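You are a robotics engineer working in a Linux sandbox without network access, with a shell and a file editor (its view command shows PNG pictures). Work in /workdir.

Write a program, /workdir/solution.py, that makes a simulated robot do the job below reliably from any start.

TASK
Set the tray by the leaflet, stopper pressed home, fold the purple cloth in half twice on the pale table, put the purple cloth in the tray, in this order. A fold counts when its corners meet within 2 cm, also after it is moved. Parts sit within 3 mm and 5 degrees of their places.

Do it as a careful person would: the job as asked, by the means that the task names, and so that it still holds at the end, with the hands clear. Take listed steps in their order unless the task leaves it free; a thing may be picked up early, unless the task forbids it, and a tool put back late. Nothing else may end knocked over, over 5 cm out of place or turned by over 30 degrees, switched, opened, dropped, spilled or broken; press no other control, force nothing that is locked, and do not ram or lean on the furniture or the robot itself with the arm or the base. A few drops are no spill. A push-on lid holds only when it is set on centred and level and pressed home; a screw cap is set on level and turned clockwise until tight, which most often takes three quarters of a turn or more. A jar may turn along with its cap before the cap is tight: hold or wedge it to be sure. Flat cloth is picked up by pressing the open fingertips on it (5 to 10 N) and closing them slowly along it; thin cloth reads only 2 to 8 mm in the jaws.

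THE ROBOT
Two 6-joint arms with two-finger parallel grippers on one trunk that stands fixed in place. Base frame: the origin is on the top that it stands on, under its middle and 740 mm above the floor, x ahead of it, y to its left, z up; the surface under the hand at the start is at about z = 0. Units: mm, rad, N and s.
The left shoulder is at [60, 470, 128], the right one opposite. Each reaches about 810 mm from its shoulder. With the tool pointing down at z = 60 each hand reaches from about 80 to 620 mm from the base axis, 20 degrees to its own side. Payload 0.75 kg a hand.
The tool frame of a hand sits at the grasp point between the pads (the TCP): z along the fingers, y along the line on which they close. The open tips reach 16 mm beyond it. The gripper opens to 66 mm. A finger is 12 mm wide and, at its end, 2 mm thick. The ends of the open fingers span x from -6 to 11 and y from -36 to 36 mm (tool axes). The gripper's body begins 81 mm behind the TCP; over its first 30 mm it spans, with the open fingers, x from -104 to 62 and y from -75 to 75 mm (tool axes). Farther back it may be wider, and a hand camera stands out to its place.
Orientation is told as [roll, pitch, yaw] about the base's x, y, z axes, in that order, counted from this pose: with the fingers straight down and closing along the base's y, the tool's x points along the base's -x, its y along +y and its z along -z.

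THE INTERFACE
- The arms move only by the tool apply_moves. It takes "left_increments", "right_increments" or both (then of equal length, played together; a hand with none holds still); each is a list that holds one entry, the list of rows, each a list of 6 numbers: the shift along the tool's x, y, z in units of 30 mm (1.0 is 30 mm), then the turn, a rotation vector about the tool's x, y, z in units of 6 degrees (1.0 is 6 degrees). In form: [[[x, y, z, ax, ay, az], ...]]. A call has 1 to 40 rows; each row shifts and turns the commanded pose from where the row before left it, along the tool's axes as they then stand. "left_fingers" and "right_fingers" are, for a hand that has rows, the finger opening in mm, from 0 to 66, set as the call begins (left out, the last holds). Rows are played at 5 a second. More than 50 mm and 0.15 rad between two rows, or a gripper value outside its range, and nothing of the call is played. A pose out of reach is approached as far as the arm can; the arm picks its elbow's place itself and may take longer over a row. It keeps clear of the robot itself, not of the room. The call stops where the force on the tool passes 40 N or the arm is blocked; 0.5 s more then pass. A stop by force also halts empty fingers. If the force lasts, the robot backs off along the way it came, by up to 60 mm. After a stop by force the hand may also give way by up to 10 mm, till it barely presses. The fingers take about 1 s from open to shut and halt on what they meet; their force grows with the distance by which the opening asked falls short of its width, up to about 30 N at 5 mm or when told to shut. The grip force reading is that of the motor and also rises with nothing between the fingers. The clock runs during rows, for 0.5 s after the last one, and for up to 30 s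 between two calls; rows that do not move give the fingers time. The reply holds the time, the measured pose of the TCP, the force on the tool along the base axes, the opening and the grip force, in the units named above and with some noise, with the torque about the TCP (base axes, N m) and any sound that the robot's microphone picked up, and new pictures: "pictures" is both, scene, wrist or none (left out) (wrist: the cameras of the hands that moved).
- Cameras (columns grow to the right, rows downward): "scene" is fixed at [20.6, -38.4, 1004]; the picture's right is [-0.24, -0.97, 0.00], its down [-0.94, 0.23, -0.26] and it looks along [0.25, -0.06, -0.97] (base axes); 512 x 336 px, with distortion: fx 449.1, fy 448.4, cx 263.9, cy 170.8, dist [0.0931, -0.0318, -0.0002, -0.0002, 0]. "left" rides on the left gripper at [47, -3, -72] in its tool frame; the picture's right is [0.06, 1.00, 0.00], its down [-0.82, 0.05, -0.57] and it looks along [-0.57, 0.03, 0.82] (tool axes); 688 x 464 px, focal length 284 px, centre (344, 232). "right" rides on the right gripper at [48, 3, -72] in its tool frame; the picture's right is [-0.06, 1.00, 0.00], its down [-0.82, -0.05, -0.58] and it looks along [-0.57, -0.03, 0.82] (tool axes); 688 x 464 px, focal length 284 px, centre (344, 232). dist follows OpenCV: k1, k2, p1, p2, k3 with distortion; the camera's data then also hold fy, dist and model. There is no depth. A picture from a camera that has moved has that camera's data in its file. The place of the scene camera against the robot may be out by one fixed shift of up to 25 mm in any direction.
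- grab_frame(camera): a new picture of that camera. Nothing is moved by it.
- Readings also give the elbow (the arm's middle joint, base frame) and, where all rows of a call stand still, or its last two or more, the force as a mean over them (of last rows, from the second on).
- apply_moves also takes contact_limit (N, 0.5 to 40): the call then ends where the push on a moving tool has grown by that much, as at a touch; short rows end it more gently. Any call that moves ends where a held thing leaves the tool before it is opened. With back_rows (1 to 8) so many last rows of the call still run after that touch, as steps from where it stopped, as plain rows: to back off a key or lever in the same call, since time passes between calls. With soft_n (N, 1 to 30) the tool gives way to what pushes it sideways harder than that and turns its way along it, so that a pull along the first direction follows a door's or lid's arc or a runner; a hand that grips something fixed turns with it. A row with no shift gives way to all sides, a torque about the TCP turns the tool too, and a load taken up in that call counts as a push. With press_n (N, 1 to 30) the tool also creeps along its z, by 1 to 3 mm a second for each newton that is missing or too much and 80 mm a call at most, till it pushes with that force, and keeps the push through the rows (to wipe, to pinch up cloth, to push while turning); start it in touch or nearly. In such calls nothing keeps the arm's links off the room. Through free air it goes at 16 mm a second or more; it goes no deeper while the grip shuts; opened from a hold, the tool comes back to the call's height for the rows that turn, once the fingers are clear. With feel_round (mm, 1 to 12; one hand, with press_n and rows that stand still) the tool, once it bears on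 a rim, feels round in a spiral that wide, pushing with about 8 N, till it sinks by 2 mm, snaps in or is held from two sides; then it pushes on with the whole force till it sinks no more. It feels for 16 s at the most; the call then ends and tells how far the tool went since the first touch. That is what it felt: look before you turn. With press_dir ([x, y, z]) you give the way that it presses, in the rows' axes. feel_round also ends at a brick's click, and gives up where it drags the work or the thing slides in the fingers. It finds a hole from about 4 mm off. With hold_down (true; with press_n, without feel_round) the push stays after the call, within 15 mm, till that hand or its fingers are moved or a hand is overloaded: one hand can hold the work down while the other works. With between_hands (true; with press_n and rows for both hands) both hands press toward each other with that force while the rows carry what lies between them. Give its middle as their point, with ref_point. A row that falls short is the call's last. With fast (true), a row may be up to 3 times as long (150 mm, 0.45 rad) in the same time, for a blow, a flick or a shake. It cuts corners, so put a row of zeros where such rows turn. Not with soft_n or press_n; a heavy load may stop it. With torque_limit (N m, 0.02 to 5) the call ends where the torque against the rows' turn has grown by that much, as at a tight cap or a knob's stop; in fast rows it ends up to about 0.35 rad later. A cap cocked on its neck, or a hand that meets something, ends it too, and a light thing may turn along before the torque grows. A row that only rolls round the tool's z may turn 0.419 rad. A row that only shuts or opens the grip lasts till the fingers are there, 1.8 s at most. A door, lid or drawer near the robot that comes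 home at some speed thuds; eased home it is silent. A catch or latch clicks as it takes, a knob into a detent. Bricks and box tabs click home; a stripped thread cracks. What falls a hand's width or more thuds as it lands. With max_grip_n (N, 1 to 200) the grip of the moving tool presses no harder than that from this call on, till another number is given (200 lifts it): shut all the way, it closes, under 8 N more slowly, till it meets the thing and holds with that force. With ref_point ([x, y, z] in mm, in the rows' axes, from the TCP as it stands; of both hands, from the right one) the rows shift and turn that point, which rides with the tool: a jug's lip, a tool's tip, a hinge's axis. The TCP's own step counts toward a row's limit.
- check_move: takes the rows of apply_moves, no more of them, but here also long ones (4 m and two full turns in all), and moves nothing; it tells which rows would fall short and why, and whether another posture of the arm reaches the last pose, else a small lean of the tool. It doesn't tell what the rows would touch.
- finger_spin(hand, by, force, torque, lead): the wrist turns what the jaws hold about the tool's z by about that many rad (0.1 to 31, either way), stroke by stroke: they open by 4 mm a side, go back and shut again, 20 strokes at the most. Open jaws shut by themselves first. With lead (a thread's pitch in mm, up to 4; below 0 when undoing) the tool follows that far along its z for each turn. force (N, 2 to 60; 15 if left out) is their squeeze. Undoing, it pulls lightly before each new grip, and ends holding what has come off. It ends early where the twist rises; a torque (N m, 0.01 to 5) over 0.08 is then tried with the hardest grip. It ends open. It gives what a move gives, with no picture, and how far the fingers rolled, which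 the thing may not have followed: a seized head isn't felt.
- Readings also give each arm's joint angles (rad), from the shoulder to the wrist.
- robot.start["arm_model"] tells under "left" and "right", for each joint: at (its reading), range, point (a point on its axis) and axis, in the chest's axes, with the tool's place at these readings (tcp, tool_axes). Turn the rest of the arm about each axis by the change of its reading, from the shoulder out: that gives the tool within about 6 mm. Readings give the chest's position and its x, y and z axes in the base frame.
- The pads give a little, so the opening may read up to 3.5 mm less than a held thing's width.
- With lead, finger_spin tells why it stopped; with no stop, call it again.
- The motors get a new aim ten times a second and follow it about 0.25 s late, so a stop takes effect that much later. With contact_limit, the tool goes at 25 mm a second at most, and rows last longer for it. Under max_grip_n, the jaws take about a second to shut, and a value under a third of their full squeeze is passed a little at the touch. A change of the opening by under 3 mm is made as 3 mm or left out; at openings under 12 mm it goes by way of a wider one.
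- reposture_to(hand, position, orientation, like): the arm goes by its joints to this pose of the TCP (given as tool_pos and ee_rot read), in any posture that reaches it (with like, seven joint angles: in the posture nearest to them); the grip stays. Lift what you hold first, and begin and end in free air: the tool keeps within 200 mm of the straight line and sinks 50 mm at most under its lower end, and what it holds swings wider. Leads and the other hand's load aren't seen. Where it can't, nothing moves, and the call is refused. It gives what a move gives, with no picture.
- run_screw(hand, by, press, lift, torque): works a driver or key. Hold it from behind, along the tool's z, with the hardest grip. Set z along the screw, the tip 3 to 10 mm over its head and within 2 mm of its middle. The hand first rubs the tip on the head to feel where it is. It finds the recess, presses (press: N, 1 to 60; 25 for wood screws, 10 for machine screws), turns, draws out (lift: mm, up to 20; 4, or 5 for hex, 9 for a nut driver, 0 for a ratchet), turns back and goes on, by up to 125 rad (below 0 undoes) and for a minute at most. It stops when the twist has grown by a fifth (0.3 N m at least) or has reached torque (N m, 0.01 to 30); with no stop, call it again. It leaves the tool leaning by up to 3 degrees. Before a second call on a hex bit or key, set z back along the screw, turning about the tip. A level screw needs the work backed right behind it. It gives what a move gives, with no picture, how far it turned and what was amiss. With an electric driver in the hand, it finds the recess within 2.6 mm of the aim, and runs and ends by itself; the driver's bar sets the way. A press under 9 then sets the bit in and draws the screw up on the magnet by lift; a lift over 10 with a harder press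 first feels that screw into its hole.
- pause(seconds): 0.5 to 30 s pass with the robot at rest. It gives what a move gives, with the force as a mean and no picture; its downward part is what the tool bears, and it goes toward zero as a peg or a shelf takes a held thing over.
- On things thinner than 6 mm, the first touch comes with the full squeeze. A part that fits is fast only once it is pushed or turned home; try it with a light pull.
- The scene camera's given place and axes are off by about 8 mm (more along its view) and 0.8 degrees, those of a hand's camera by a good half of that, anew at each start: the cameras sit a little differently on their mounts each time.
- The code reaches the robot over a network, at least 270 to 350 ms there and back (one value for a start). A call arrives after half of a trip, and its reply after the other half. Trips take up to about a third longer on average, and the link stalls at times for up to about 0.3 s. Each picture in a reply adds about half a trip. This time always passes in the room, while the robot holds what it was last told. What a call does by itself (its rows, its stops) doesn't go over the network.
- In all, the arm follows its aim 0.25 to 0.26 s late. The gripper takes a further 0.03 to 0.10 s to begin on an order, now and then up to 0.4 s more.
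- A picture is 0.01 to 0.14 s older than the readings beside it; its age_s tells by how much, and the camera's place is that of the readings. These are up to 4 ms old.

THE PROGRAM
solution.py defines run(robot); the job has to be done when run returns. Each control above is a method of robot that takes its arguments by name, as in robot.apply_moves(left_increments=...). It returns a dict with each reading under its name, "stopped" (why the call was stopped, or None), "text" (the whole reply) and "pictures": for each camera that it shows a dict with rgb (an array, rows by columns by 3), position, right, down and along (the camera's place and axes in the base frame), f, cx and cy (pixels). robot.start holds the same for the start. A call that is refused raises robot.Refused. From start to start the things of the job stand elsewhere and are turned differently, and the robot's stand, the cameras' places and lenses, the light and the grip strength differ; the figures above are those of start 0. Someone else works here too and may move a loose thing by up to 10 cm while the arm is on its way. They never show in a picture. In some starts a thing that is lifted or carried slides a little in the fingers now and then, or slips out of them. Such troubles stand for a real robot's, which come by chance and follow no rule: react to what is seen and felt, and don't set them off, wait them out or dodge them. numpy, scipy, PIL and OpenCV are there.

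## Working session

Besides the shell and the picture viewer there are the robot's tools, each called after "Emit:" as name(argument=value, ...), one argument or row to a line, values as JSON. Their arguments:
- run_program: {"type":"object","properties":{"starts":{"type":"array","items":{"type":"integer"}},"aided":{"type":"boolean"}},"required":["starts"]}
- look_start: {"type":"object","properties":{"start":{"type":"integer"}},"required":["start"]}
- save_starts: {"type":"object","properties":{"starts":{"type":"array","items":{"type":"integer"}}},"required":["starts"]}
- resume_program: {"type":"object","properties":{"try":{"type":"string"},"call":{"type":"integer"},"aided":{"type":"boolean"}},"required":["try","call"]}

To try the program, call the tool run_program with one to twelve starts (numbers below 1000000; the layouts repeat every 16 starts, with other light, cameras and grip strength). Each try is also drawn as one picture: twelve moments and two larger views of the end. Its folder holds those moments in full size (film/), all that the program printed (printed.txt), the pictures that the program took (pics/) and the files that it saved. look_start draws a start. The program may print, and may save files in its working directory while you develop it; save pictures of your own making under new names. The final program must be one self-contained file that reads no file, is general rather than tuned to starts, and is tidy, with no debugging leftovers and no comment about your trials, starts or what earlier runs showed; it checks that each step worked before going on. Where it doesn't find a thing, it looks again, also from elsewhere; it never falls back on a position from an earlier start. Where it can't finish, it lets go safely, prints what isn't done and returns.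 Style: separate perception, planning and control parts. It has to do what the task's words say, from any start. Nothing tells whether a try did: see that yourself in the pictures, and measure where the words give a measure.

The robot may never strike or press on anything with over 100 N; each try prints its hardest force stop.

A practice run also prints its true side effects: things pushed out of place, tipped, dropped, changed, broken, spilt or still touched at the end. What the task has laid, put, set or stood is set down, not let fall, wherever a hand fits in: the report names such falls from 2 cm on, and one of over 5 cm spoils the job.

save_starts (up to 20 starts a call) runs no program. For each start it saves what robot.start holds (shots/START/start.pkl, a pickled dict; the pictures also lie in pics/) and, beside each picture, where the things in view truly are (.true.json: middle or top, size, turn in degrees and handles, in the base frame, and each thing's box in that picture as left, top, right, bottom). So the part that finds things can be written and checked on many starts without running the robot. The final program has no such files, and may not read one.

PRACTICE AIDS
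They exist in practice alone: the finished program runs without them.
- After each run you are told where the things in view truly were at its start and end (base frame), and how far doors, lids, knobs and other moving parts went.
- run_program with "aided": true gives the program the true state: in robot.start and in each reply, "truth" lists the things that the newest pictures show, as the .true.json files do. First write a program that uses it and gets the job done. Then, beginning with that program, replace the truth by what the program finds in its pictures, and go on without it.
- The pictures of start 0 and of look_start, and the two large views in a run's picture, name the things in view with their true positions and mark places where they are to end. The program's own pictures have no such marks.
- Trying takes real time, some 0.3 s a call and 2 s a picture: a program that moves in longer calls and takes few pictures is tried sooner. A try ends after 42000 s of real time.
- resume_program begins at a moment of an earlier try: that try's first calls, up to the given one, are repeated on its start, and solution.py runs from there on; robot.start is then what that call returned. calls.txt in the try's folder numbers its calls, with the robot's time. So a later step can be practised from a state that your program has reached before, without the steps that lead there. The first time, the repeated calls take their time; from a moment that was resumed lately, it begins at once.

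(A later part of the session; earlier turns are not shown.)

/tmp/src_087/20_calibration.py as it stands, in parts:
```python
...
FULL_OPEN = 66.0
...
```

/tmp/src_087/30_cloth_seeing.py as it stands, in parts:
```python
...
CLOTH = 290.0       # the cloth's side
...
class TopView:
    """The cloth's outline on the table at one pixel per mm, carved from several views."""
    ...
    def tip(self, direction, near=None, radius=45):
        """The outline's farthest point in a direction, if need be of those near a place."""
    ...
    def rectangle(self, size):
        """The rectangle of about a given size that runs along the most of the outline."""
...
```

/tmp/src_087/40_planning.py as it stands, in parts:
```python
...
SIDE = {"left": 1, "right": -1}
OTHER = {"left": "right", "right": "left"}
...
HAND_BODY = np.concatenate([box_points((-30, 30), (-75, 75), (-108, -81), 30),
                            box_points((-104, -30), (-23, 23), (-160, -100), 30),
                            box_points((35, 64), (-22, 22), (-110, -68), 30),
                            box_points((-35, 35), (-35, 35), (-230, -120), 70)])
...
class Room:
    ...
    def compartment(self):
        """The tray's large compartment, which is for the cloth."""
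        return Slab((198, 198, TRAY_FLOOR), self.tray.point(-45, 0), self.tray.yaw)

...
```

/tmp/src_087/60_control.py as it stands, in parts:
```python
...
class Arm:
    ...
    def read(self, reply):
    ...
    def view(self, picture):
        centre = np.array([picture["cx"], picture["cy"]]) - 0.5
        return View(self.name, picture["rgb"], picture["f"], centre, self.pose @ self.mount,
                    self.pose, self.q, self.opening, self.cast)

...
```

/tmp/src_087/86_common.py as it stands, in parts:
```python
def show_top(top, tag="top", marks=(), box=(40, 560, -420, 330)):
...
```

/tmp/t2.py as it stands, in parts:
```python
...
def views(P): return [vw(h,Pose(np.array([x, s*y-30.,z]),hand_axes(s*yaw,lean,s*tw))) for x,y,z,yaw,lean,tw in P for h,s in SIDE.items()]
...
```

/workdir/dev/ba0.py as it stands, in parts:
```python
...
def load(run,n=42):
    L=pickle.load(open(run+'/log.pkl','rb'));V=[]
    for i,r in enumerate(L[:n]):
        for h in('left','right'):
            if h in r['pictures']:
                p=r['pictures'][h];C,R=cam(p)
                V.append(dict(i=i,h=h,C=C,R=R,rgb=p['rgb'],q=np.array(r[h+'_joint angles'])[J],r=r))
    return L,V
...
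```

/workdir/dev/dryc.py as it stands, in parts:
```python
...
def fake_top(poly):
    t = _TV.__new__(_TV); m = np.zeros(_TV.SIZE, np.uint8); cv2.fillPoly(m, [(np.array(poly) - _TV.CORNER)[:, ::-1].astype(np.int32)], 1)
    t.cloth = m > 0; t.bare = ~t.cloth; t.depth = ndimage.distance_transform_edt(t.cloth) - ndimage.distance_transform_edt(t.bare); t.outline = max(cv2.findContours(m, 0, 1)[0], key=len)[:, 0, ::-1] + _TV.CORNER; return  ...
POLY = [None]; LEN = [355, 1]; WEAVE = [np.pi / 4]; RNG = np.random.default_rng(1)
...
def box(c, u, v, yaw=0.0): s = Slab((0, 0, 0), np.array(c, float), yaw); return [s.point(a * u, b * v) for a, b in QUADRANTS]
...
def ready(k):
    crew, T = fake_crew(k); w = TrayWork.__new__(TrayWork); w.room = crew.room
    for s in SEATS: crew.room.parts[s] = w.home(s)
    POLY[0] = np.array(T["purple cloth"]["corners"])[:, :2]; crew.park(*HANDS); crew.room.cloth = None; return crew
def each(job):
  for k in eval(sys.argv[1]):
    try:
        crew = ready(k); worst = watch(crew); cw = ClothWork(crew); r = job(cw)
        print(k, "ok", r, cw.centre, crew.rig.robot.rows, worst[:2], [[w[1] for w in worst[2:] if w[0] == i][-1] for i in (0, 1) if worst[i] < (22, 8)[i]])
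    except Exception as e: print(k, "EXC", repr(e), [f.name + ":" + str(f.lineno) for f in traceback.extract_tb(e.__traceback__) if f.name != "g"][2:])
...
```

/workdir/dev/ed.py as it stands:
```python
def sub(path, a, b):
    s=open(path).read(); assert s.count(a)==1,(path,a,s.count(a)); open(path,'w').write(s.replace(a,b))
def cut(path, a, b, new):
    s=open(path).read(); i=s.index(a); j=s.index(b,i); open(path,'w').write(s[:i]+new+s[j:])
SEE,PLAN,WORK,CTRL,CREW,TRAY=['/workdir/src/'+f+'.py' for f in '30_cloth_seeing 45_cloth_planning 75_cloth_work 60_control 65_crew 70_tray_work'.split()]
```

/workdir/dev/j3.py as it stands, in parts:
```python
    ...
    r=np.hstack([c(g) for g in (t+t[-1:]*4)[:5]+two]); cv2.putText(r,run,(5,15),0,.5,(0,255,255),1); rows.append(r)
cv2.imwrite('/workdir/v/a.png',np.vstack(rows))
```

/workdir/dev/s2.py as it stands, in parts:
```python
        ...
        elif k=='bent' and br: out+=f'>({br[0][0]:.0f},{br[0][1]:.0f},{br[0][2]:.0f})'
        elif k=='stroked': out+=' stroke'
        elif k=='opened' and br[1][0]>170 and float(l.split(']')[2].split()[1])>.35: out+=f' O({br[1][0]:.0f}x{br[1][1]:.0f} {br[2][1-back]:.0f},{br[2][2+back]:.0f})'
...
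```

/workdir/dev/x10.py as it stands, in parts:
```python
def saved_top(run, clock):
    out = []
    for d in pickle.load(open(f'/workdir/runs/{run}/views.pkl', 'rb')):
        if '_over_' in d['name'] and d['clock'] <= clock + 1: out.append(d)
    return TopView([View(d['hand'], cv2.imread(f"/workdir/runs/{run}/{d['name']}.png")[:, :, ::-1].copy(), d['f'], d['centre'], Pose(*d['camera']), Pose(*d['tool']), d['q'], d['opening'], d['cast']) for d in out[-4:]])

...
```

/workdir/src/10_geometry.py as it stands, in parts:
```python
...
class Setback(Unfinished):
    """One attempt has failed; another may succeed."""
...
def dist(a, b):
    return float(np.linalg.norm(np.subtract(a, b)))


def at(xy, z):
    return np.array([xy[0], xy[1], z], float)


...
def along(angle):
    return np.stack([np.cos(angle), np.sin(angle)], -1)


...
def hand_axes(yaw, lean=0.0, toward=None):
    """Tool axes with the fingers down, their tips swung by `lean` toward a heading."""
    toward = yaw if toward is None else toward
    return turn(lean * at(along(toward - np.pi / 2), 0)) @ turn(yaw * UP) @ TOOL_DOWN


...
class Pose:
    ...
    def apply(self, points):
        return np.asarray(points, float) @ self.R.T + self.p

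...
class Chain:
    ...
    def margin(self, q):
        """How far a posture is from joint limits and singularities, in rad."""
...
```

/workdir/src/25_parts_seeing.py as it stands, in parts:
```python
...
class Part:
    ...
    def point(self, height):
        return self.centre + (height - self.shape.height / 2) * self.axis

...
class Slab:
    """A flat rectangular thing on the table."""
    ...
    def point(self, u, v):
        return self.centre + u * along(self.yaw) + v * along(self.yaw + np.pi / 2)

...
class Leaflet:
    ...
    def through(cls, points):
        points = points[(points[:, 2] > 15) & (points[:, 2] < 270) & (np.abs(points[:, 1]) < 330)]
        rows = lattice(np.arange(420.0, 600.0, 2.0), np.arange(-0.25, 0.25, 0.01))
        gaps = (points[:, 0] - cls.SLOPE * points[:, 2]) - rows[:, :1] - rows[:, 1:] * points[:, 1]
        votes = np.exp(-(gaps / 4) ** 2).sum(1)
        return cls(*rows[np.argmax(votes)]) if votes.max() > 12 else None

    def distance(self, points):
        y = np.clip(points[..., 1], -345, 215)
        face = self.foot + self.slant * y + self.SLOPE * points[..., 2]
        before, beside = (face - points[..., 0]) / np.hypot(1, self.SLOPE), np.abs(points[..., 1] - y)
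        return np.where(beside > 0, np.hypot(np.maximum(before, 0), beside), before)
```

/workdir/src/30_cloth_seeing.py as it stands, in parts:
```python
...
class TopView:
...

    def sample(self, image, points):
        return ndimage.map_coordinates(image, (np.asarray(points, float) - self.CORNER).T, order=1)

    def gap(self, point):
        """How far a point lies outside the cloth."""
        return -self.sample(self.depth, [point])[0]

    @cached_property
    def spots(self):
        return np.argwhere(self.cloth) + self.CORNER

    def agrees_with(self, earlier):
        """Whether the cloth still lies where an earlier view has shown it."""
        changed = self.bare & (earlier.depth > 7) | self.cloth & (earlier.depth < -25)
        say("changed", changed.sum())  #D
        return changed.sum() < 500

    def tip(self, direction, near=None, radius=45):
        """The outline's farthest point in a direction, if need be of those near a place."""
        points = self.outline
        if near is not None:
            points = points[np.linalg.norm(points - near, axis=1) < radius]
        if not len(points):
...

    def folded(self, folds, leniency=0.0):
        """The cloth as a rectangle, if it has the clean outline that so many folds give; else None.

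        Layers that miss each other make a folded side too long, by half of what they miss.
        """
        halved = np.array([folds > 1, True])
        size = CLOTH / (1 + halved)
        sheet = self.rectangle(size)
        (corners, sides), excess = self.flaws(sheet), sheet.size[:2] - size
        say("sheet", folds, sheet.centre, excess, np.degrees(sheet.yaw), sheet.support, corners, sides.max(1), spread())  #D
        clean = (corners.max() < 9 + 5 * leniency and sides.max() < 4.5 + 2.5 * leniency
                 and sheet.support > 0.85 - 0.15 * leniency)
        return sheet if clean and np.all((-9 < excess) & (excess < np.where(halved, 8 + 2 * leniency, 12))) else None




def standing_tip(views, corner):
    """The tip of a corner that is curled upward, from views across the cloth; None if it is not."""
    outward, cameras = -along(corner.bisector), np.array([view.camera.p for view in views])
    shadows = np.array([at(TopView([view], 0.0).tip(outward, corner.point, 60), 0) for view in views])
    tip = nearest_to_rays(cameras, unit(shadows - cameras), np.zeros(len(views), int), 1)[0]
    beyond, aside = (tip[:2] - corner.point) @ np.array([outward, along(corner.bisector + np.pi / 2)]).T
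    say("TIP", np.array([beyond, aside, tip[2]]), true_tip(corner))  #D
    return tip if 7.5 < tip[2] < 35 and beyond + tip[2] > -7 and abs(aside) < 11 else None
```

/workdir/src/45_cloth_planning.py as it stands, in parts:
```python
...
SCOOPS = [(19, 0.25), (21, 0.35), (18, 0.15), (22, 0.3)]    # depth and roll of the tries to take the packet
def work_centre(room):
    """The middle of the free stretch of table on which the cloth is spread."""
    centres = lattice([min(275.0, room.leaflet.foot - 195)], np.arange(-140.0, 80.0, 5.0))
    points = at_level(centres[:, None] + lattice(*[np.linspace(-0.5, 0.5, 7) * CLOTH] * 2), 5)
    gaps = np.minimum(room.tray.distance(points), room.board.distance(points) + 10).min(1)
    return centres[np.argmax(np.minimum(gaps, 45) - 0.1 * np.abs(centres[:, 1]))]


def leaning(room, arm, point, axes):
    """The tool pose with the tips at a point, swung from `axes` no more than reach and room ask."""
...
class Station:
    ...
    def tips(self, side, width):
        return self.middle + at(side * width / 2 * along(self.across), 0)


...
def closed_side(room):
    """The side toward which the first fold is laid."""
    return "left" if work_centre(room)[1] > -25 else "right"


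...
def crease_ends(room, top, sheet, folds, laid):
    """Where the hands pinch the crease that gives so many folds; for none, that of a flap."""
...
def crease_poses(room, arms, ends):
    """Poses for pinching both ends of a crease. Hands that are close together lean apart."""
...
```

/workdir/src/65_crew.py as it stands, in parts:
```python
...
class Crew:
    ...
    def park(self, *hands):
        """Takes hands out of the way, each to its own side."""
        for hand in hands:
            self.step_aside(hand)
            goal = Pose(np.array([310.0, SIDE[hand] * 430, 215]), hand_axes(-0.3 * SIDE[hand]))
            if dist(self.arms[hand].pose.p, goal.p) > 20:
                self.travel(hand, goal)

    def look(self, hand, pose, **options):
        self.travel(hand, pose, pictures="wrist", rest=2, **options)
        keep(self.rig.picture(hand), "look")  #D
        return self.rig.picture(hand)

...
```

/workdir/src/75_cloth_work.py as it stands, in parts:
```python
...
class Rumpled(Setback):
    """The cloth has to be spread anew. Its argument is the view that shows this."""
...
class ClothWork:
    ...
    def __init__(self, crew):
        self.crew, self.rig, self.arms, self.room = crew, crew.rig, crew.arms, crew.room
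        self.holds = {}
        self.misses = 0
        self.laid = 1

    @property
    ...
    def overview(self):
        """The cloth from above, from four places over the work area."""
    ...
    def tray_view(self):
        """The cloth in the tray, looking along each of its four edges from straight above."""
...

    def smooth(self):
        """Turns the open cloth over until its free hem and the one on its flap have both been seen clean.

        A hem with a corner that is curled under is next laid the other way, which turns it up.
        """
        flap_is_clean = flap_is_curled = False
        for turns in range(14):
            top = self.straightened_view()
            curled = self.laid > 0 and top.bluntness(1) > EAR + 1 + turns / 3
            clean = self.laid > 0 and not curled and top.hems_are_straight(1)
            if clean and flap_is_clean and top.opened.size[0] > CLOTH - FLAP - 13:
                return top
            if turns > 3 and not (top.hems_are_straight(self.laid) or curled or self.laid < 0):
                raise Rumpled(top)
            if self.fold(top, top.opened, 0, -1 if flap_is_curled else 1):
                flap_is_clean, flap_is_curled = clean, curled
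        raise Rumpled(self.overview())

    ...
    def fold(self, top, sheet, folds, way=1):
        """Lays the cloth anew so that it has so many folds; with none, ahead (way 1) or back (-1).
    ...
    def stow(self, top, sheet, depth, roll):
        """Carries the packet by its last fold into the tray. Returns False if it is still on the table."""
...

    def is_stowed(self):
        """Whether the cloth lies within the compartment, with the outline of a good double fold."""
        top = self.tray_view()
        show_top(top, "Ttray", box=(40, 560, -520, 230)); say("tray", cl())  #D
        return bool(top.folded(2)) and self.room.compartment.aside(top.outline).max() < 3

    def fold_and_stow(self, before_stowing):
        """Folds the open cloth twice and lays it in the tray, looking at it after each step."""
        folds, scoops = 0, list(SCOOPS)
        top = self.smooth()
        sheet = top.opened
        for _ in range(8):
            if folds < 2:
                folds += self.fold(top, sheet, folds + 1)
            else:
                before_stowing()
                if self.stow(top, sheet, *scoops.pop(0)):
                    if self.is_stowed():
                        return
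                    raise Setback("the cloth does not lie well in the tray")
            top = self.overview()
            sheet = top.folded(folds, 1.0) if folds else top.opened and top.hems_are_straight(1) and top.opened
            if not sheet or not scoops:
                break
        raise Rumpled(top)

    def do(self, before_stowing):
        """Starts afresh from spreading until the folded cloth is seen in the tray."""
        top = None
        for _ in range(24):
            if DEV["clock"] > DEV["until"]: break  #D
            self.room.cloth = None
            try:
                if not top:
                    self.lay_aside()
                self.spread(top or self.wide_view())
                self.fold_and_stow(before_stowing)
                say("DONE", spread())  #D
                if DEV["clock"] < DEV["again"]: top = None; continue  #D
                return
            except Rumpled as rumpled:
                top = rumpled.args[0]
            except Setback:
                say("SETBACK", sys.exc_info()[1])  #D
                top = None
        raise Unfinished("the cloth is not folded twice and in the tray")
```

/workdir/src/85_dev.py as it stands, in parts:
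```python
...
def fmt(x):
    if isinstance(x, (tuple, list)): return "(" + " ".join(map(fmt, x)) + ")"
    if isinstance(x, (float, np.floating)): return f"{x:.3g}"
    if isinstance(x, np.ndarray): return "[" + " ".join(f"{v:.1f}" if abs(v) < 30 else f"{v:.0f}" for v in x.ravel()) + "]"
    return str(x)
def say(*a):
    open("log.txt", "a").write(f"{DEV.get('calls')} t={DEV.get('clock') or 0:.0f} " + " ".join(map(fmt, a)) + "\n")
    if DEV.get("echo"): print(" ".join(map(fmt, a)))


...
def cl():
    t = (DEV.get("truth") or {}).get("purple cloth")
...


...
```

```bash
cd /workdir && cat > dev/f1.py <<'E'
import glob,re,numpy as np,sys
rows=[]
C=lambda l:np.array([[int(v) for v in m] for m in re.findall(r'\((-?\d+) (-?\d+) (-?\d+)\)',l)])
B=lambda s:[[float(x) for x in b.split()] for b in re.findall(r'\[([-\d. ]+)\]',s)]
for d in sorted(glob.glob('/workdir/runs/*')):
    try: L=open(d+'/log.txt').read().split('\n')
    except: continue
    if d.split('/')[-1]<sys.argv[1]: continue
    for i,l in enumerate(L):
        w=l.split()
        if len(w)>3 and w[2]=='hung' and w[3]=='1' and 'cloth' in l:
            h=C(l); op=[x for x in L[:i] if ' opened ' in x]; ov=[x for x in L[:i] if ' overview ' in x]
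            if not op: continue
            nx=[x for x in L[i:i+12] if ' overview ' in x]; sh=[x for x in L[i:i+12] if ' sheet 1' in x]
            if not nx or not sh: continue
            o=C(ov[-1]); c=C(nx[0]); near=np.argsort(o[:,0])[:2]; near=near[np.argsort(-o[near,1])]
            far=[min((k for k in range(4) if k not in near),key=lambda k:abs(o[k,1]-o[n,1])) for n in near]
            pin=[x for x in L[max(0,i-8):i] if ' pinch ' in x]
            br=B(sh[0]); b=B(op[-1]); tips=B(l)[0]
            print('%-12s@%-4s O %3.0fx%3.0f y%4.1f c%s| hung %s %s | laid %s %s | ex %2.0f,%3.0f sup %.2f c%2.0f s%.1f %s ty%.0f'%(d.split('/')[-1].replace('_start','s'),w[0],*b[1],float(op[-1].split(']')[2].split()[0]),''.join('%3.0f'%v for v in b[2]),*['%3d%4d%4d'%tuple(h[f]-h[n]) for n,f in zip(near,far)],*['%3d%4d%4d'%tuple(c[f]-c[n]) for n,f in zip(near,far)],*br[1],float(sh[0].split(']')[2].split()[1]),max(br[2]),max(br[3]),pin[-1].split(')')[-2][2:] if pin else '',tips[1]))
E
python3 dev/f1.py 064 | cut -c1-200
```

```text
064s81      @270  O 247x292 y 0.4 c  2  8 -0  4| hung   3 -27  -2   9 -20   5 | laid   5  -3   0   8  -6   5 | ex  8, -4 sup 0.84 c 5 s3.9 1.8 1.8 ty-105
064s81      @391  O 247x290 y 0.4 c  2  8  2  5| hung   2 -17  -4   2  -2   1 | laid   1  -4   0   1  -1   2 | ex  6, -1 sup 0.93 c 4 s3.1 2.3 2.3 ty-104
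064s90      @360  O 235x293 y 0.9 c  3  1  1 12| hung   2   0   6   6 -17  10 | laid   1  -1   0   6  -1   1 | ex  6, -5 sup 0.85 c 5 s3.3 1.8 1.8 ty-108
064s90      @537  O 237x290 y 0.7 c  6  3 12 14| hung  -4 -24  -2  -4 -26  -9 | laid  -4  -2   0  -3 -10   6 | ex  6, -6 sup 0.71 c 7 s4.9 1.8 1.8 ty-108
064s92      @242  O 236x292 y 3.7 c  5  2  6  9| hung   8  44   2   8  13   3 | laid   4   5   6   6   4   3 | ex  7, -4 sup 0.88 c 6 s3.5 1.7 1.7 ty34
064s92      @403  O 235x291 y 4.9 c  4  0  6  8| hung   0  48   1  -7   9  -4 | laid   5  13  10  -4   7   4 | ex  4, -6 sup 0.79 c10 s8.1 1.7 2.1 ty36
064s92      @720  O 232x288 y 1.1 c 15  4  9  0| hung   8  10   0   6  23   6 | laid   8   7  -6   6   2   6 | ex  8, -4 sup 0.89 c12 s3.6 1.7 1.9 ty33
064s95      @360  O 239x292 y 0.3 c  6  2  6  4| hung  -5 -14   5  -6 -30   2 | laid  -3   1   5  -5  -3   0 | ex  6, -4 sup 0.86 c 4 s3.3 2.2 1.7 ty-109
086s102     @185  O 231x292 y-0.6 c  6  3  5  7| hung   7  -5   7  10 -26   0 | laid   3  -1   1   7 -12   7 | ex  9, -8 sup 0.90 c 9 s4.5 1.9 2.2 ty-93
087s114     @432  O 232x292 y-1.3 c  2  1  6  3| hung -14 -14   2   2 -31   8 | laid -13  -1   1  -3   6  12 | ex  9, -6 sup 0.83 c 7 s3.6 1.9 1.9 ty-104
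087s114     @735  O 232x294 y 2.9 c  6  8 11  6| hung  -3 -39  -5 -10 -39   7 | laid   1  -4   6  -8  -8  19 | ex  8, -1 sup 0.83 c24 s9.2 2.2 1.9 ty-108
087s114     @1087 O 231x294 y 4.4 c  1  9 -1 12| hung  17  -4   3  18  -1  -2 | laid  12 -13  -6  16 -15   1 | ex 10, -4 sup 0.74 c13 s4.9 1.6 1.9 ty-105
087s114     @1506 O 232x293 y 1.7 c  8  3 12  5| hung -16 -30   3 -14 -34  -2 | laid -14   1  11 -19  -9  10 | ex  8, -5 sup 0.86 c 9 s4.5 1.9 1.9 ty-105
087s116     @332  O 237x292 y 2.9 c 12  1  9 -1| hung  17   2   8   3  21  12 | laid  18  13   0   2  -9  23 | ex 13, -4 sup 0.81 c15 s4.0 1.8 1.8 ty45
087s116     @618  O 235x292 y 0.4 c  9 10  8 11| hung -12  29  -3  -4   8  -5 | laid  -6   0   7  -5   7  -3 | ex 10, -2 sup 0.91 c 8 s3.0 1.8 1.8 ty43
087s117     @306  O 247x292 y 0.0 c  7  3  5 -0| hung   6  10   1   4  27   7 | laid   6   4   7   7   1   1 | ex  8,  0 sup 0.86 c 7 s3.4 2 1.8 ty47
087s119     @332  O 237x294 y 6.6 c  2  3  4 15| hung   5 -10   5   8   0   1 | laid   2  -3   0   4  -4   0 | ex  6, -3 sup 0.89 c 7 s3.0 1.9 2.2 ty-70
087s121     @514  O 234x294 y 0.1 c  5  3  3  2| hung  -1 -10  14   3 -33   4 | laid   1   6   1   1   3  10 | ex  5, -1 sup 0.88 c 6 s2.8 1.9 1.9 ty-81
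087s124     @267  O 237x288 y 1.4 c 12  6  3 13| hung   5  27   4   1  37   3 | laid  -9   2   1 -11  19   8 | ex  8, -4 sup 0.82 c10 s6.1 1.9 1.9 ty36
087s124     @628  O 235x291 y 6.6 c  3  5  0 27| hung  -4   0  -1 -17  15   8 | laid  -6  -3  -3 -22   0  12 | ex 11,-10 sup 0.72 c16 s7.6 1.9 1.9 ty36
087s124     @1045 O 232x290 y 0.9 c  4  4  1 13| hung  -8  10   2  -8  -4  -3 | laid  -5  -6   2  -6   5  -4 | ex 10, -8 sup 0.86 c 6 s3.7 1.9 1.9 ty38
087s124     @1300 O 242x288 y 4.1 c  6  4  9 19| hung   8  11   3  -3  12   9 | laid  10  13   3   3  -6   3 | ex  7,-14 sup 0.85 c11 s3.0 1.9 1.9 ty36
```

```bash
cd /workdir && cat dev/tb.py; cat dev/ev.py; cat > dev/pic.py <<'E'
import sys,glob,pickle,re,cv2,numpy as np
# pic.py cols scale regex run:call0-call1 ...   (pictures kept between the clocks of those calls)
cols,S,rx=int(sys.argv[1]),float(sys.argv[2]),sys.argv[3]; ims=[]
for a in sys.argv[4:]:
    run,r=a.split(':'); run=run.replace('s','_start'); c0,c1=map(int,r.split('-')); d='/workdir/runs/'+run
    T={int(l.split()[0]):float(l.split()[1][2:]) for l in open(d+'/log.txt') if l.split()[0].isdigit()}
    t0=min(t for c,t in T.items() if c>=c0)-1; t1=max(t for c,t in T.items() if c<=c1)+1
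    V={int(v['name'][1:].split('_')[0]):v['clock'] for v in pickle.load(open(d+'/views.pkl','rb'))}; clock=0
    for n,f in sorted((int(f.split('/')[-1][1:].split('_')[0]),f) for f in glob.glob(d+'/d[0-9]*.png')):
        clock=V.get(n,clock)
        if t0<=clock<=t1 and re.search(rx,f):
            im=cv2.imread(f)
            if 'Tover' in f or 'Tends' in f: im=im[90:480,170:560]
            elif 'Ttray' in f: im=im[90:390,420:720]
            im=cv2.resize(im,None,fx=S,fy=S); cv2.putText(im,f"{run[-3:]} {n} t{clock:.0f}",(3,14),0,.45,(0,255,255),1); ims.append(im)
H,W=max(i.shape[0] for i in ims),max(i.shape[1] for i in ims)
ims=[np.pad(i,((0,H-i.shape[0]),(0,W-i.shape[1]),(0,0))) for i in ims]; ims+=[0*ims[0]]*(-len(ims)%cols)
cv2.imwrite('/workdir/v/a.png',np.vstack([np.hstack(ims[i:i+cols]) for i in range(0,len(ims),cols)])); print(len(ims))
E
python3 dev/pic.py 4 0.95 "Tover" 087s114:418-439 087s114:1073-1095 087s114:1492-1514 087s116:318-339 087s124:254-274 087s124:614-635
```

```text
import sys,glob,cv2,numpy as np,re
# usage: tb.py run starts cols scale regex : T pictures cropped round the cloth
run,starts,cols,sc,pat=sys.argv[1],sys.argv[2].split(','),int(sys.argv[3]),float(sys.argv[4]),sys.argv[5]; H=int(sys.argv[6]) if len(sys.argv)>6 else 170
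ims=[]
for s in starts:
    for f in sorted(glob.glob(f'runs/{run}_start{s}/d*.png'),key=lambda f:int(f.split('/')[-1][1:].split('_')[0])):
        if not re.search(pat,f.split('/')[-1]): continue
        im=cv2.imread(f); m=np.argwhere((im[20:,30:]==(0,255,255)).all(-1))+(20,30); c=((m.max(0)+m.min(0))//2) if len(m) else (260,375)
        im=np.pad(im,((H,H),(H,H),(0,0)))[c[0]:c[0]+2*H,c[1]:c[1]+2*H]
        im=cv2.resize(im,None,fx=sc,fy=sc,interpolation=cv2.INTER_AREA); cv2.putText(im,f"{s} {f.split('/')[-1][1:-4]}",(2,im.shape[0]-4),0,.4,(0,255,0),1); ims.append(im)
ims+=[0*ims[0]]*(-len(ims)%cols)
cv2.imwrite('v/a.png',np.vstack([np.hstack(ims[i:i+cols]) for i in range(0,len(ims),cols)]))
exec(open('dev/lib.py').read())
run=sys.argv[1]; ims=[]; vs={v.name:v for v in load_views(run)}; pat=sys.argv[2] if len(sys.argv)>2 else 'ear|Tover'
import re
for f in sorted(glob.glob(f'runs/{run}/d*.png')):
    n=f.split('/')[-1][:-4]
    if not re.search(pat,n): continue
    if n in vs: im=crop(vs[n],vs[n].tool.apply(TIPS),150,1)
    else:
        H=175; im=cv2.imread(f); m=np.argwhere((im[20:,30:]==(0,255,255)).all(-1))+(20,30); c=((m.max(0)+m.min(0))//2)
        im=cv2.resize(np.pad(im,((H,H),(H,H),(0,0)))[c[0]:c[0]+2*H,c[1]:c[1]+2*H],(300,300),interpolation=cv2.INTER_AREA)
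    im=im.copy(); cv2.putText(im,n[1:],(2,296),0,.4,(0,255,0),1); ims.append(im)
sheet(ims,min(len(ims),6))
12
```

View /workdir/v/a.png

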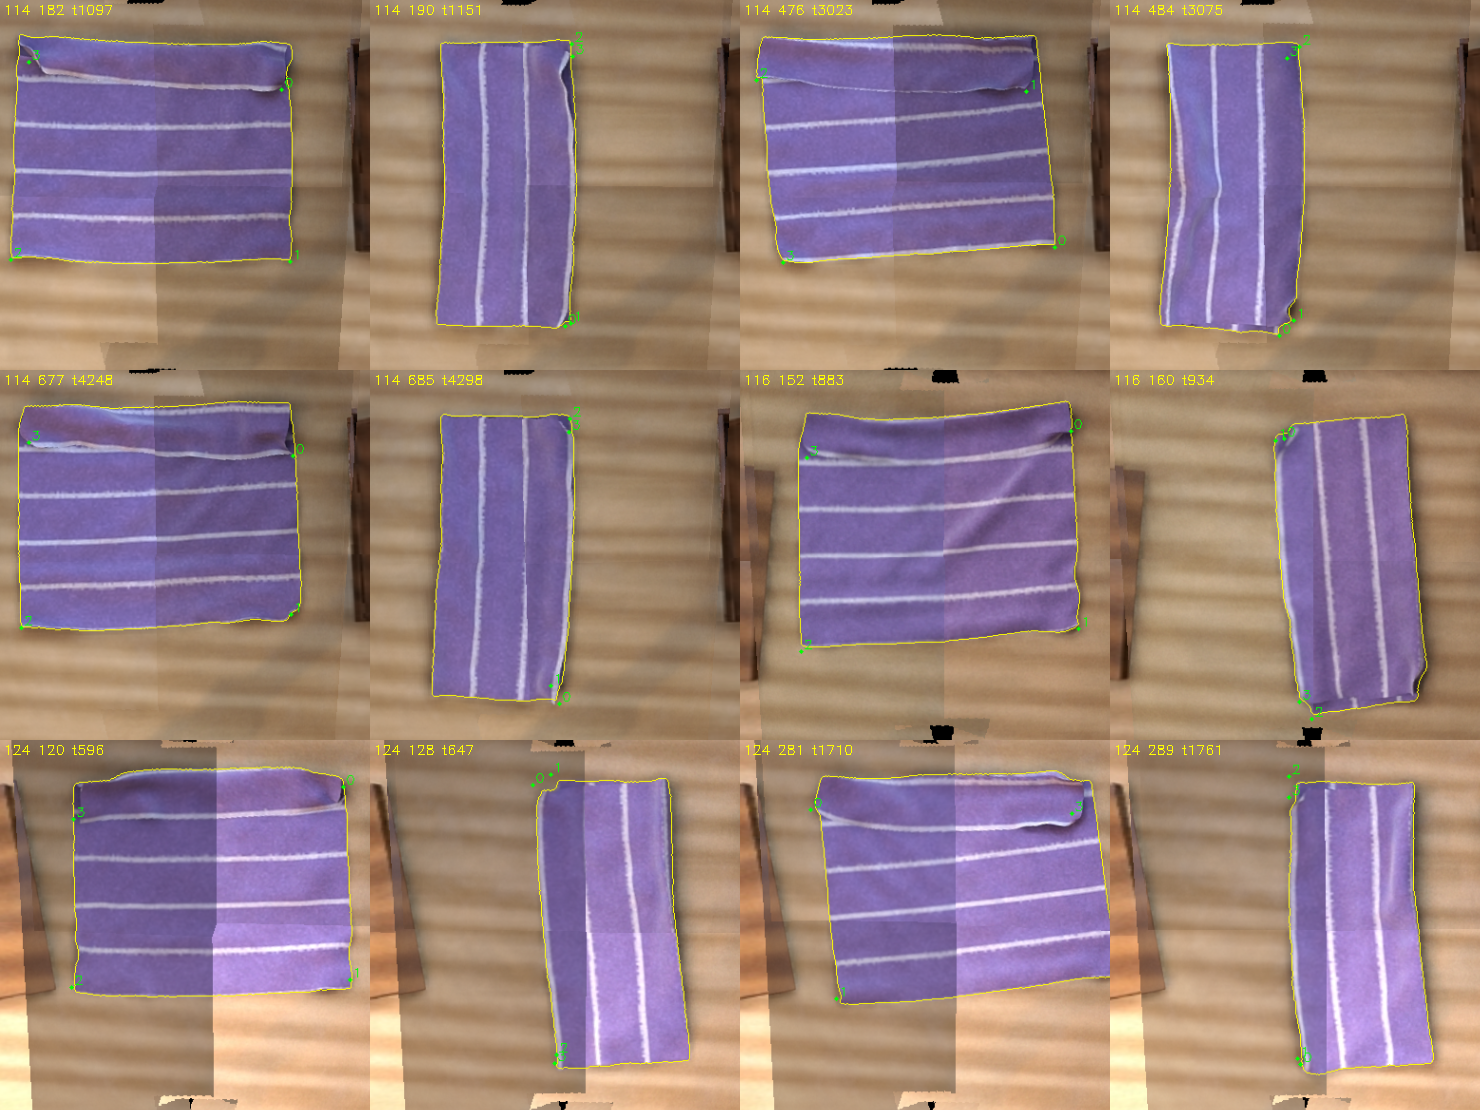

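```bash
cd /workdir && python3 - <<'E'
exec(open('dev/ed.py').read())
sub(SEE,'''    def folded(self, folds, leniency=0.0):''','''    def strip(self, side):
        """The cloth as a rectangle that faces a side, if it lies more or less folded once; else None."""
        size = np.array([CLOTH, CLOTH / 2])
        sheet = self.rectangle(size)
        if sheet.support < 0.5 or np.abs(sheet.size[:2] - size).max() > 28:
            return None
        return Slab((*sheet.size[1::-1], 0), sheet.centre, sheet.yaw + side * np.pi / 2)

    def folded(self, folds, leniency):''')
sub(SEE,'''else None




def standing_tip''','''else None


def corner_height(view, corner, outward):
    """How high the cloth stands at a corner, by how much of the table it hides from a low camera."""
    beyond, aside = along(outward + np.array([0, np.pi / 2])) @ (TopView([view], 0.0).outline - corner).T
    hidden = np.max(beyond[np.abs(aside) < 30], initial=0.0)
    return hidden * view.camera.p[2] / (dist(view.camera.p[:2], corner) + hidden)


def standing_tip''')
sub(SEE,"7.5 < tip[2] < 35","10.5 < tip[2] < 35")
cut(WORK,"    def is_stowed(self):","    def do(self",'''    def is_stowed(self):
        """Whether the cloth lies within the compartment, with the outline of a good double fold."""
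        top = self.tray_view()
        self.stowings += 1
        show_top(top, "Ttray", box=(40, 560, -520, 230)); say("tray", cl())  #D
        return bool(top.folded(2, 0.2 * self.stowings)) and self.room.compartment.aside(top.outline).max() < 3

    def top_corner_height(self, sheet):
        """How high that corner of the cloth stands which the second fold will leave uppermost."""
        hand, outward = closed_side(self.room), sheet.yaw + np.pi
        corner = sheet.point(-sheet.size[0] / 2, -SIDE[hand] * sheet.size[1] / 2)
        stand = leaning(self.room, self.arms[hand], at(corner - 215 * along(outward), 32), hand_axes(outward))
        self.crew.park(OTHER[hand])
        height = corner_height(self.crew.look(hand, stand, opening=FULL_OPEN), corner, outward)
        say("HEIGHT", height, cl())  #D
        self.crew.park(hand)
        return height

    def first_fold(self):
        """Folds the open cloth in half, and opens it again until that comes out well.

        Returns a view and the cloth's rectangle.
        """
        for tries in range(5):
            top = self.smooth()
            if not self.fold(top, top.opened, 1):
                continue
            top = self.overview()
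            sheet = top.folded(1, 0.3 + 0.2 * tries)
            if sheet and self.top_corner_height(sheet) < 10 + tries:
                return top, sheet
            strip = top.strip(SIDE[closed_side(self.room)])
            say("UNFOLD", bool(strip))  #D
            if not (strip and self.fold(top, strip, 0)):
                break
        raise Rumpled(self.overview())

    def fold_and_stow(self, before_stowing):
        """Folds the open cloth twice and lays it in the tray, looking at it after each step."""
        (top, sheet), folds, scoops = self.first_fold(), 1, list(SCOOPS)
        for _ in range(7):
            if folds == 1:
                folds += self.fold(top, sheet, 2)
            else:
                before_stowing()
                if self.stow(top, sheet, *scoops.pop(0)):
                    if self.is_stowed():
                        return
                    raise Setback("the cloth does not lie well in the tray")
            top = self.overview()
            sheet = top.folded(folds, 1.0)
            if not sheet or not scoops:
                break
        raise Rumpled(top)

''')
sub(WORK,'''        self.misses = 0
        self.laid = 1
''','''        self.misses = 0     # tries in a row that have not got hold of the heap
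        self.stowings = 0
        self.laid = 1       # whether the cloth has last been laid ahead (1) or back (-1)
''')
E
cat dev/dc2.py; cat dev/x13.py; cat dev/x1.py | head -30; cat build.sh
```

```text
exec(open('/workdir/dev/dryc.py').read())
def standing_tip(views, corner): return at(corner.point + 14 * along(corner.bisector), 15)
def job(cw):
    cw.spread(cw.wide_view())
    for way in (-1, -1, 1, 1):
        top = cw.overview()
        if way == cw.laid == -1 or way == cw.laid == 1:
            for h, c in top.free_corners(cw.laid).items(): cw.straighten(h, c, 35)
            top = cw.overview()
        cw.fold(top, top.opened, 0, way)
    return cw.fold_and_stow(lambda: None)
each(job)
def job(crew, w):
    w.fold_and_stow(lambda: None); say("DONE", spread(), cl())
def run(robot):
    state(robot, {1062: ("082_start102", job), 1016: ("082_start99", job), 1335: ("082_start98", job)})
def state(robot, runs):
    c = robot.start["clock"]; key = min(runs, key=lambda k: abs(k - c)); run, job = runs[key]
    robot = Spy(robot); crew = resumed_crew(robot, run); job(crew, ClothWork(crew))
def nextvar(V):
    f = "/workdir/dev/counter"; k = int(open(f).read()); open(f, "w").write(str(k + 1)); say("VARIANT", k, V[k % len(V)]); return V[k % len(V)]
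#!/bin/sh
# usage: build.sh dev/main.py  (dev build)
cd /workdir; cat src/[0-8]*.py "$1" dev/wrap.py > solution.py; python3 -m py_compile solution.py
```

```bash
cd /workdir && cat dev/dryc.py | cut -c1-260
```

```text
import sys; __name__ = "x"
exec(open('/workdir/dev/dry.py').read())
def show_top(*a, **k): pass
def scene(*a): pass
_TV = TopView
def fake_top(poly):
    t = _TV.__new__(_TV); m = np.zeros(_TV.SIZE, np.uint8); cv2.fillPoly(m, [(np.array(poly) - _TV.CORNER)[:, ::-1].astype(np.int32)], 1)
    t.cloth = m > 0; t.bare = ~t.cloth; t.depth = ndimage.distance_transform_edt(t.cloth) - ndimage.distance_transform_edt(t.bare); t.outline = max(cv2.findContours(m, 0, 1)[0], key=len)[:, 0, ::-1] + _TV.CORNER; return t
POLY = [None]; LEN = [355, 1]; WEAVE = [np.pi / 4]; RNG = np.random.default_rng(1)
def TopView(views, level=0, d=0): return fake_top(POLY[0])
DEV["clock"] = 0
def wrapm(name, after=None, before=None):
    f = getattr(ClothWork, name)
    def g(s, *a, **k):
        before and before(s, *a, **k); r = f(s, *a, **k); after and after(s, *a, **k); return r
    setattr(ClothWork, name, g)
def box(c, u, v, yaw=0.0): s = Slab((0, 0, 0), np.array(c, float), yaw); return [s.point(a * u, b * v) for a, b in QUADRANTS]
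def a1(s, paths, *a, **k):
    h = list(paths)[0]; y = s.centre[1]
    if len(paths) == 1 and abs(paths[h][-1][2] - 50) < 1: p = s.arms[h].tips[:2]; d = SIDE[h]; L = LEN[0]; POLY[0] = p + np.array([(0, 0), (70, (70 - L) * d), (0, -L * d), (-70, (70 - L) * d)] if LEN[1] else [(0, 0), (40, (90 - L) * d), (22, -L * d), (-22, -L 
    if len(paths) == 2 and abs(paths[h][-1][2] - 20) < 1: e = paths[h][-1][0]; w = LEN[0] / 2 + 38; POLY[0] = [(e, y + w), (e - max(w, 200) * np.sign(e - 250), y), (e, y - w)]; WEAVE[0] = -SIDE[h] * np.sign(e - 250) * np.pi / 4
_TV.weave = lambda s, p, r: (np.pi / 2 if r > 100 else WEAVE[0]) + RNG.uniform(-.05, .05)
def a3(s, folds, width, way=1):
    d = plan_drape(s.room, folds, way); d.end = d.path[-1][:2]; u = along(d.way); n = (120, 73, 73)[folds]
    POLY[0] = box(d.end + ((60, 60, 36)[folds] - n) * u, *((120, 145), (145, 73), (73, 73))[folds], RNG.uniform(-.08, .08))
def a4(s, *a): b = s.room.compartment; POLY[0] = box(b.centre, 73, 73, b.yaw)
def a5(s, *a): s.arms["right"].opening = 3.8
wrapm("carry", a1); wrapm("drape", a3); wrapm("stow", a4); wrapm("scoop", a5)
def hands_gap(crew):
    a, b = (crew.arms[h].pose.apply(hand_points(crew.arms[h].opening)) for h in HANDS); return cKDTree(a).query(b)[0].min()
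def watch(crew):
    send = crew.rig._send; worst = [999, 999]
    def f(rows, fingers=None, **o):
        n = len(next(iter(rows.values())))
        for k in range(n):
            r = send({h: v[k:k + 1] for h, v in rows.items()}, fingers, **o)
            if k % 2 == 0 or k == n - 1:
                c = culprit(crew); g = hands_gap(crew), c[0]
                for i in (0, 1):
                    if g[i] < worst[i]: worst[i] = round(g[i]); worst.append((i, [q.name for q in traceback.extract_stack() if q.name not in ("g", "f", "move", "each", "<module>", "job", "fold_and_stow")] + [c[1:]]))
        return r
    crew.rig._send = f; return worst
def ready(k):
    crew, T = fake_crew(k); w = TrayWork.__new__(TrayWork); w.room = crew.room
    for s in SEATS: crew.room.parts[s] = w.home(s)
    POLY[0] = np.array(T["purple cloth"]["corners"])[:, :2]; crew.park(*HANDS); crew.room.cloth = None; return crew
def each(job):
  for k in eval(sys.argv[1]):
    try:
        crew = ready(k); worst = watch(crew); cw = ClothWork(crew); r = job(cw)
        print(k, "ok", r, cw.centre, crew.rig.robot.rows, worst[:2], [[w[1] for w in worst[2:] if w[0] == i][-1] for i in (0, 1) if worst[i] < (22, 8)[i]])
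    except Exception as e: print(k, "EXC", repr(e), [f.name + ":" + str(f.lineno) for f in traceback.extract_tb(e.__traceback__) if f.name != "g"][2:])
def culprit(crew):
    r = crew.room; out = []
    for h, a in crew.arms.items():
        P = a.pose.apply(hand_points(a.opening))
        d = dict(table=a.pose.apply(HAND_BODY)[:, 2].min() - 8, pole=(np.hypot(P[:, 0], P[:, 1]) - np.where(P[:, 2] < 110, 48, 28)).min(), leaf=r.leaflet.distance(P).min(), tray=np.maximum(r.tray.distance(P), -r.compartment.aside(P)).min(), parts=min(p.distanc
        k = min(d, key=d.get); out.append((d[k], h, k, a.tips.round()))
    return min(out, key=lambda o: o[0])
```

```bash
cd /workdir && for s in 114 116 117 119 121 124; do grep -h -E "TRAY SET| sheet 1" runs/087_start$s/log.txt | cut -d' ' -f3-6 | tr '\n' ' '; echo; done; sed -i 's/((60, 60, 36)\[folds\]/((60, 27, 36)[folds]/' dev/dryc.py; cat > dev/dc3.py <<'E'
exec(open('/workdir/dev/dryc.py').read())
H=[]
def corner_height(*a): H.append(1); return 20*(len(H)%2)
def job(cw):
    POLY[0]=box(cw.centre+(35,0),120,145); return cw.first_fold() and True
each(job)
E
(timeout 560 python3 dev/dc3.py "range(0,16,2)" q > /tmp/a1.txt & timeout 560 python3 dev/dc3.py "range(1,16,2)" q > /tmp/a2.txt; wait); cat /tmp/a1.txt /tmp/a2.txt | cut -c1-330
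```

```text
TRAY SET [275 -5.0] sheet 1 [276 14.0] sheet 1 [269 27.5] sheet 1 [273 28.0] sheet 1 [272 18.0] 
TRAY SET [275 -55] sheet 1 [266 -93] sheet 1 [272 -91] 
TRAY SET [275 -55] sheet 1 [273 -78] 
TRAY SET [275 30] sheet 1 [275 49] 
TRAY SET [275 20.0] sheet 1 [274 45] 
TRAY SET [275 -65] sheet 1 [276 -94] sheet 1 [274 -99] sheet 1 [274 -95] sheet 1 [267 -101] 
0 EXC Setback('the hands would meet') ['first_fold:2966', 'fold:2893', 'drape:2591', 'carry:2580', 'move:1889', '_keep_apart:1843']
2 ok True [275.  -5.] 713 [22, 36] []
4 EXC Setback('the hands would meet') ['first_fold:2966', 'fold:2890', 'take_crease:2849', 'pinch:2537', 'touch_down:2507', 'move:1889', '_keep_apart:1843']
6 ok True [275.   5.] 710 [22, 29] []
8 ok True [275.   0.] 1682 [22, 24] []
10 ok True [275. -10.] 1685 [23, 21] []
12 EXC Setback('the hands would meet') ['first_fold:2966', 'fold:2888', 'still_there:2843', 'move:1889', '_keep_apart:1843']
14 ok True [270.6 -10. ] 707 [24, 21] []
1 ok True [275.  -5.] 1685 [20, 16] [['first_fold', 'fold', 'drape', 'carry', ('left', 'pole', array([142., -21., 193.]))]]
3 ok True [275. -10.] 1690 [23, 19] []
5 EXC Setback('the hands would meet') ['first_fold:2966', 'fold:2888', 'still_there:2843', 'move:1889', '_keep_apart:1843']
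7 ok True [275.  20.] 707 [22, 31] []
9 EXC Setback('the hands would meet') ['first_fold:2966', 'fold:2893', 'drape:2591', 'carry:2580', 'move:1889', '_keep_apart:1843']
11 ok True [275.  10.] 714 [22, 34] []
13 ok True [275.   0.] 1690 [18, 22] [['first_fold', 'fold', 'drape', 'carry', ('left', 'pole', array([140.,  -7., 229.]))]]
15 ok True [275. -10.] 1682 [22, 18] []
```

```bash
cd /workdir && cat > /tmp/t5.py <<'E'
exec(open('/workdir/dev/dryc.py').read())
for k in (0,4,5,9,12,7,1):
    crew=ready(k); room=crew.room; c=work_centre(room); side=SIDE[closed_side(room)]
    top=fake_top(box(c+(0,side*28),145,73)); st=top.strip(side); ends=crease_ends(room,top,st,0,1); P=crease_poses(room,crew.arms,ends)
    print(k,c,side,room.leaflet.foot,{h:(fmt(ends[h]),round(p.yaw,2),fmt(p.R[:,2]*10),round(crew.arms[h].margin(p),2)) for h,p in P.items()},round(cdist(*(p.apply(HAND_BODY) for p in P.values())).min()))
E
python3 /tmp/t5.py x q
```

```text
0 [275. -35.] -1 501.63689916687395 {'left': ('[410 -38]', -3.14, '[3.0 0.0 -9.6]', np.float64(0.23)), 'right': ('[140 -38]', 0.0, '[0.0 0.0 -10.0]', np.float64(0.68))} 13
4 [275. -50.] -1 483.6033801896632 {'left': ('[410 -53]', -3.14, '[4.3 0.0 -9.0]', np.float64(0.22)), 'right': ('[140 -53]', 0.0, '[0.0 0.0 -10.0]', np.float64(0.68))} 11
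5 [275. -55.] -1 524.0 {'left': ('[410 -58]', -3.14, '[4.8 0.0 -8.8]', np.float64(0.21)), 'right': ('[140 -58]', 0.0, '[0.0 0.0 -10.0]', np.float64(0.68))} 6
9 [275.  20.] 1 521.6813011306796 {'left': ('[140 23.0]', 0.0, '[0.0 0.0 -10.0]', np.float64(0.68)), 'right': ('[410 23.0]', -3.14, '[2.0 -0.0 -9.8]', np.float64(0.25))} 24
12 [275. -60.] -1 523.7396661220067 {'left': ('[410 -63]', -3.14, '[4.8 0.0 -8.8]', np.float64(0.18)), 'right': ('[140 -63]', 0.0, '[0.0 0.0 -10.0]', np.float64(0.68))} 6
7 [275.  20.] 1 478.2269158440668 {'left': ('[140 23.0]', 0.0, '[0.0 0.0 -10.0]', np.float64(0.68)), 'right': ('[410 23.0]', -3.14, '[2.0 -0.0 -9.8]', np.float64(0.25))} 24
1 [275.  -5.] 1 519.715657662057 {'left': ('[140 -2.0]', 0.0, '[0.0 0.0 -10.0]', np.float64(0.66)), 'right': ('[410 -2.0]', -3.14, '[0.5 -0.0 -10.0]', np.float64(0.27))} 48
```

```bash
cd /workdir && python3 - <<'E'
exec(open('dev/ed.py').read())
cut(SEE,'    def strip(self, side):','    def folded(','''    @cached_property
    def strip(self):
        """The cloth as a rectangle if it lies more or less folded once; else None."""
        size = np.array([CLOTH, CLOTH / 2])
        sheet = self.rectangle(size)
        return sheet if sheet.support > 0.5 and np.abs(sheet.size[:2] - size).max() < 28 else None

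''')
sub(WORK,'''    def smooth(self):''','''    def smooth(self, flap_is_curled):''')
sub(WORK,"flap_is_clean = flap_is_curled = False","flap_is_clean = False")
cut(WORK,'    def first_fold(self):','    def fold_and_stow','''    def unfold(self, top):
        """Takes the upper layer of a single fold near its hem, and lays the cloth open by it."""
        strip, side = top.strip, SIDE[closed_side(self.room)]
        self.laid = -1
        if not self.fold(top, Slab((*strip.size[1::-1], 0), strip.centre, strip.yaw - side * np.pi / 2), 0):
            raise Rumpled(self.overview())

    def first_fold(self):
        """Folds the open cloth in half, and opens it again until that comes out well. Returns a view of it."""
        curled = False
        for tries in range(5):
            top = self.smooth(curled)
            if self.fold(top, top.opened, 1):
                top = self.overview()
                if not top.strip:
                    raise Rumpled(top)
                curled = self.top_corner_height(top.strip) > 10 + tries
                if top.folded(1, 0.3 + 0.2 * tries) and not curled:
                    return top
                say("UNFOLD")  #D
                self.unfold(top)
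        raise Rumpled(self.overview())

''')
cut(WORK,'    def fold_and_stow','    def do(self','''    def fold_and_stow(self, before_stowing):
        """Folds the open cloth twice and lays it in the tray, looking at it after each step."""
        top, folds, scoops = self.first_fold(), 1, list(SCOOPS)
        for _ in range(7):
            sheet = top.folded(folds, 1.1)
            if not sheet or not scoops:
                break
            if folds == 1:
                folds += self.fold(top, sheet, 2)
            else:
                before_stowing()
                if self.stow(top, sheet, *scoops.pop(0)):
                    if self.is_stowed():
                        return
                    raise Setback("the cloth does not lie well in the tray")
            top = self.overview()
        raise Rumpled(top)

''')
sub('dev/s2.py',"        elif k=='stroked'","        elif k=='HEIGHT': out+=f' H{w[3]}/'+(str(c[np.argsort(c[:,0])[:2],2].max()) if len(c) else '')\n        elif k=='UNFOLD': out+=' UNFOLD\\n   '\n        elif k=='stroked'")
E
sed -i 's/^    POLY\[0\]=box/    H.clear(); POLY[0]=box/' dev/dc3.py
(timeout 560 python3 dev/dc3.py "range(0,16,2)" q > /tmp/a1.txt & timeout 560 python3 dev/dc3.py "range(1,16,2)" q > /tmp/a2.txt; wait); cat /tmp/a1.txt /tmp/a2.txt | cut -c1-330
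```

```text
0 ok True [275. -35.] 2262 [20, 11] [['first_fold', 'fold', 'drape', 'carry', ('left', 'pole', array([141.,  65., 138.]))]]
2 EXC Setback('the hands would meet') ['first_fold:2970', 'unfold:2954', 'fold:2892', 'drape:2590', 'carry:2579', 'move:1888', '_keep_apart:1842']
4 ok True [275. -50.] 2267 [22, 13] []
6 ok True [275.   5.] 2257 [19, 24] [['first_fold', 'unfold', 'fold', 'drape', 'carry', ('right', 'pole', array([141.,  -8., 229.]))]]
8 ok True [275.   0.] 2252 [11, 23] [['first_fold', 'unfold', 'fold', 'drape', 'carry', ('right', 'pole', array([140.,  -8., 229.]))]]
10 EXC Setback('the hands would meet') ['first_fold:2970', 'unfold:2954', 'fold:2892', 'drape:2590', 'carry:2579', 'move:1888', '_keep_apart:1842']
12 ok True [275. -60.] 2306 [23, 19] []
14 EXC Setback('the hands would meet') ['first_fold:2970', 'unfold:2954', 'fold:2892', 'drape:2590', 'carry:2579', 'move:1888', '_keep_apart:1842']
1 EXC Setback('the hands would meet') ['first_fold:2970', 'unfold:2954', 'fold:2892', 'drape:2590', 'carry:2579', 'move:1888', '_keep_apart:1842']
3 EXC Setback('the hands would meet') ['first_fold:2970', 'unfold:2954', 'fold:2892', 'drape:2590', 'carry:2579', 'move:1888', '_keep_apart:1842']
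5 ok True [275. -55.] 2273 [23, 14] []
7 ok True [275.  20.] 2256 [22, 21] []
9 ok True [275.  20.] 2265 [21, 20] [['first_fold', 'fold', 'drape', 'carry', ('right', 'pole', array([142., -78., 140.]))]]
11 ok True [275.  10.] 2275 [22, 23] []
13 ok True [275.   0.] 2276 [20, 6] [['first_fold', 'unfold', 'fold', 'drape', 'carry', ('right', 'pole', array([138., -12., 229.]))], ['first_fold', 'unfold', 'fold', 'take_crease', 'pinch', 'lift_off', ('left', 'table', array([408.,   1., -71.]))]]
15 EXC Setback('the hands would meet') ['first_fold:2970', 'unfold:2954', 'fold:2892', 'drape:2590', 'carry:2579', 'move:1888', '_keep_apart:1842']
```

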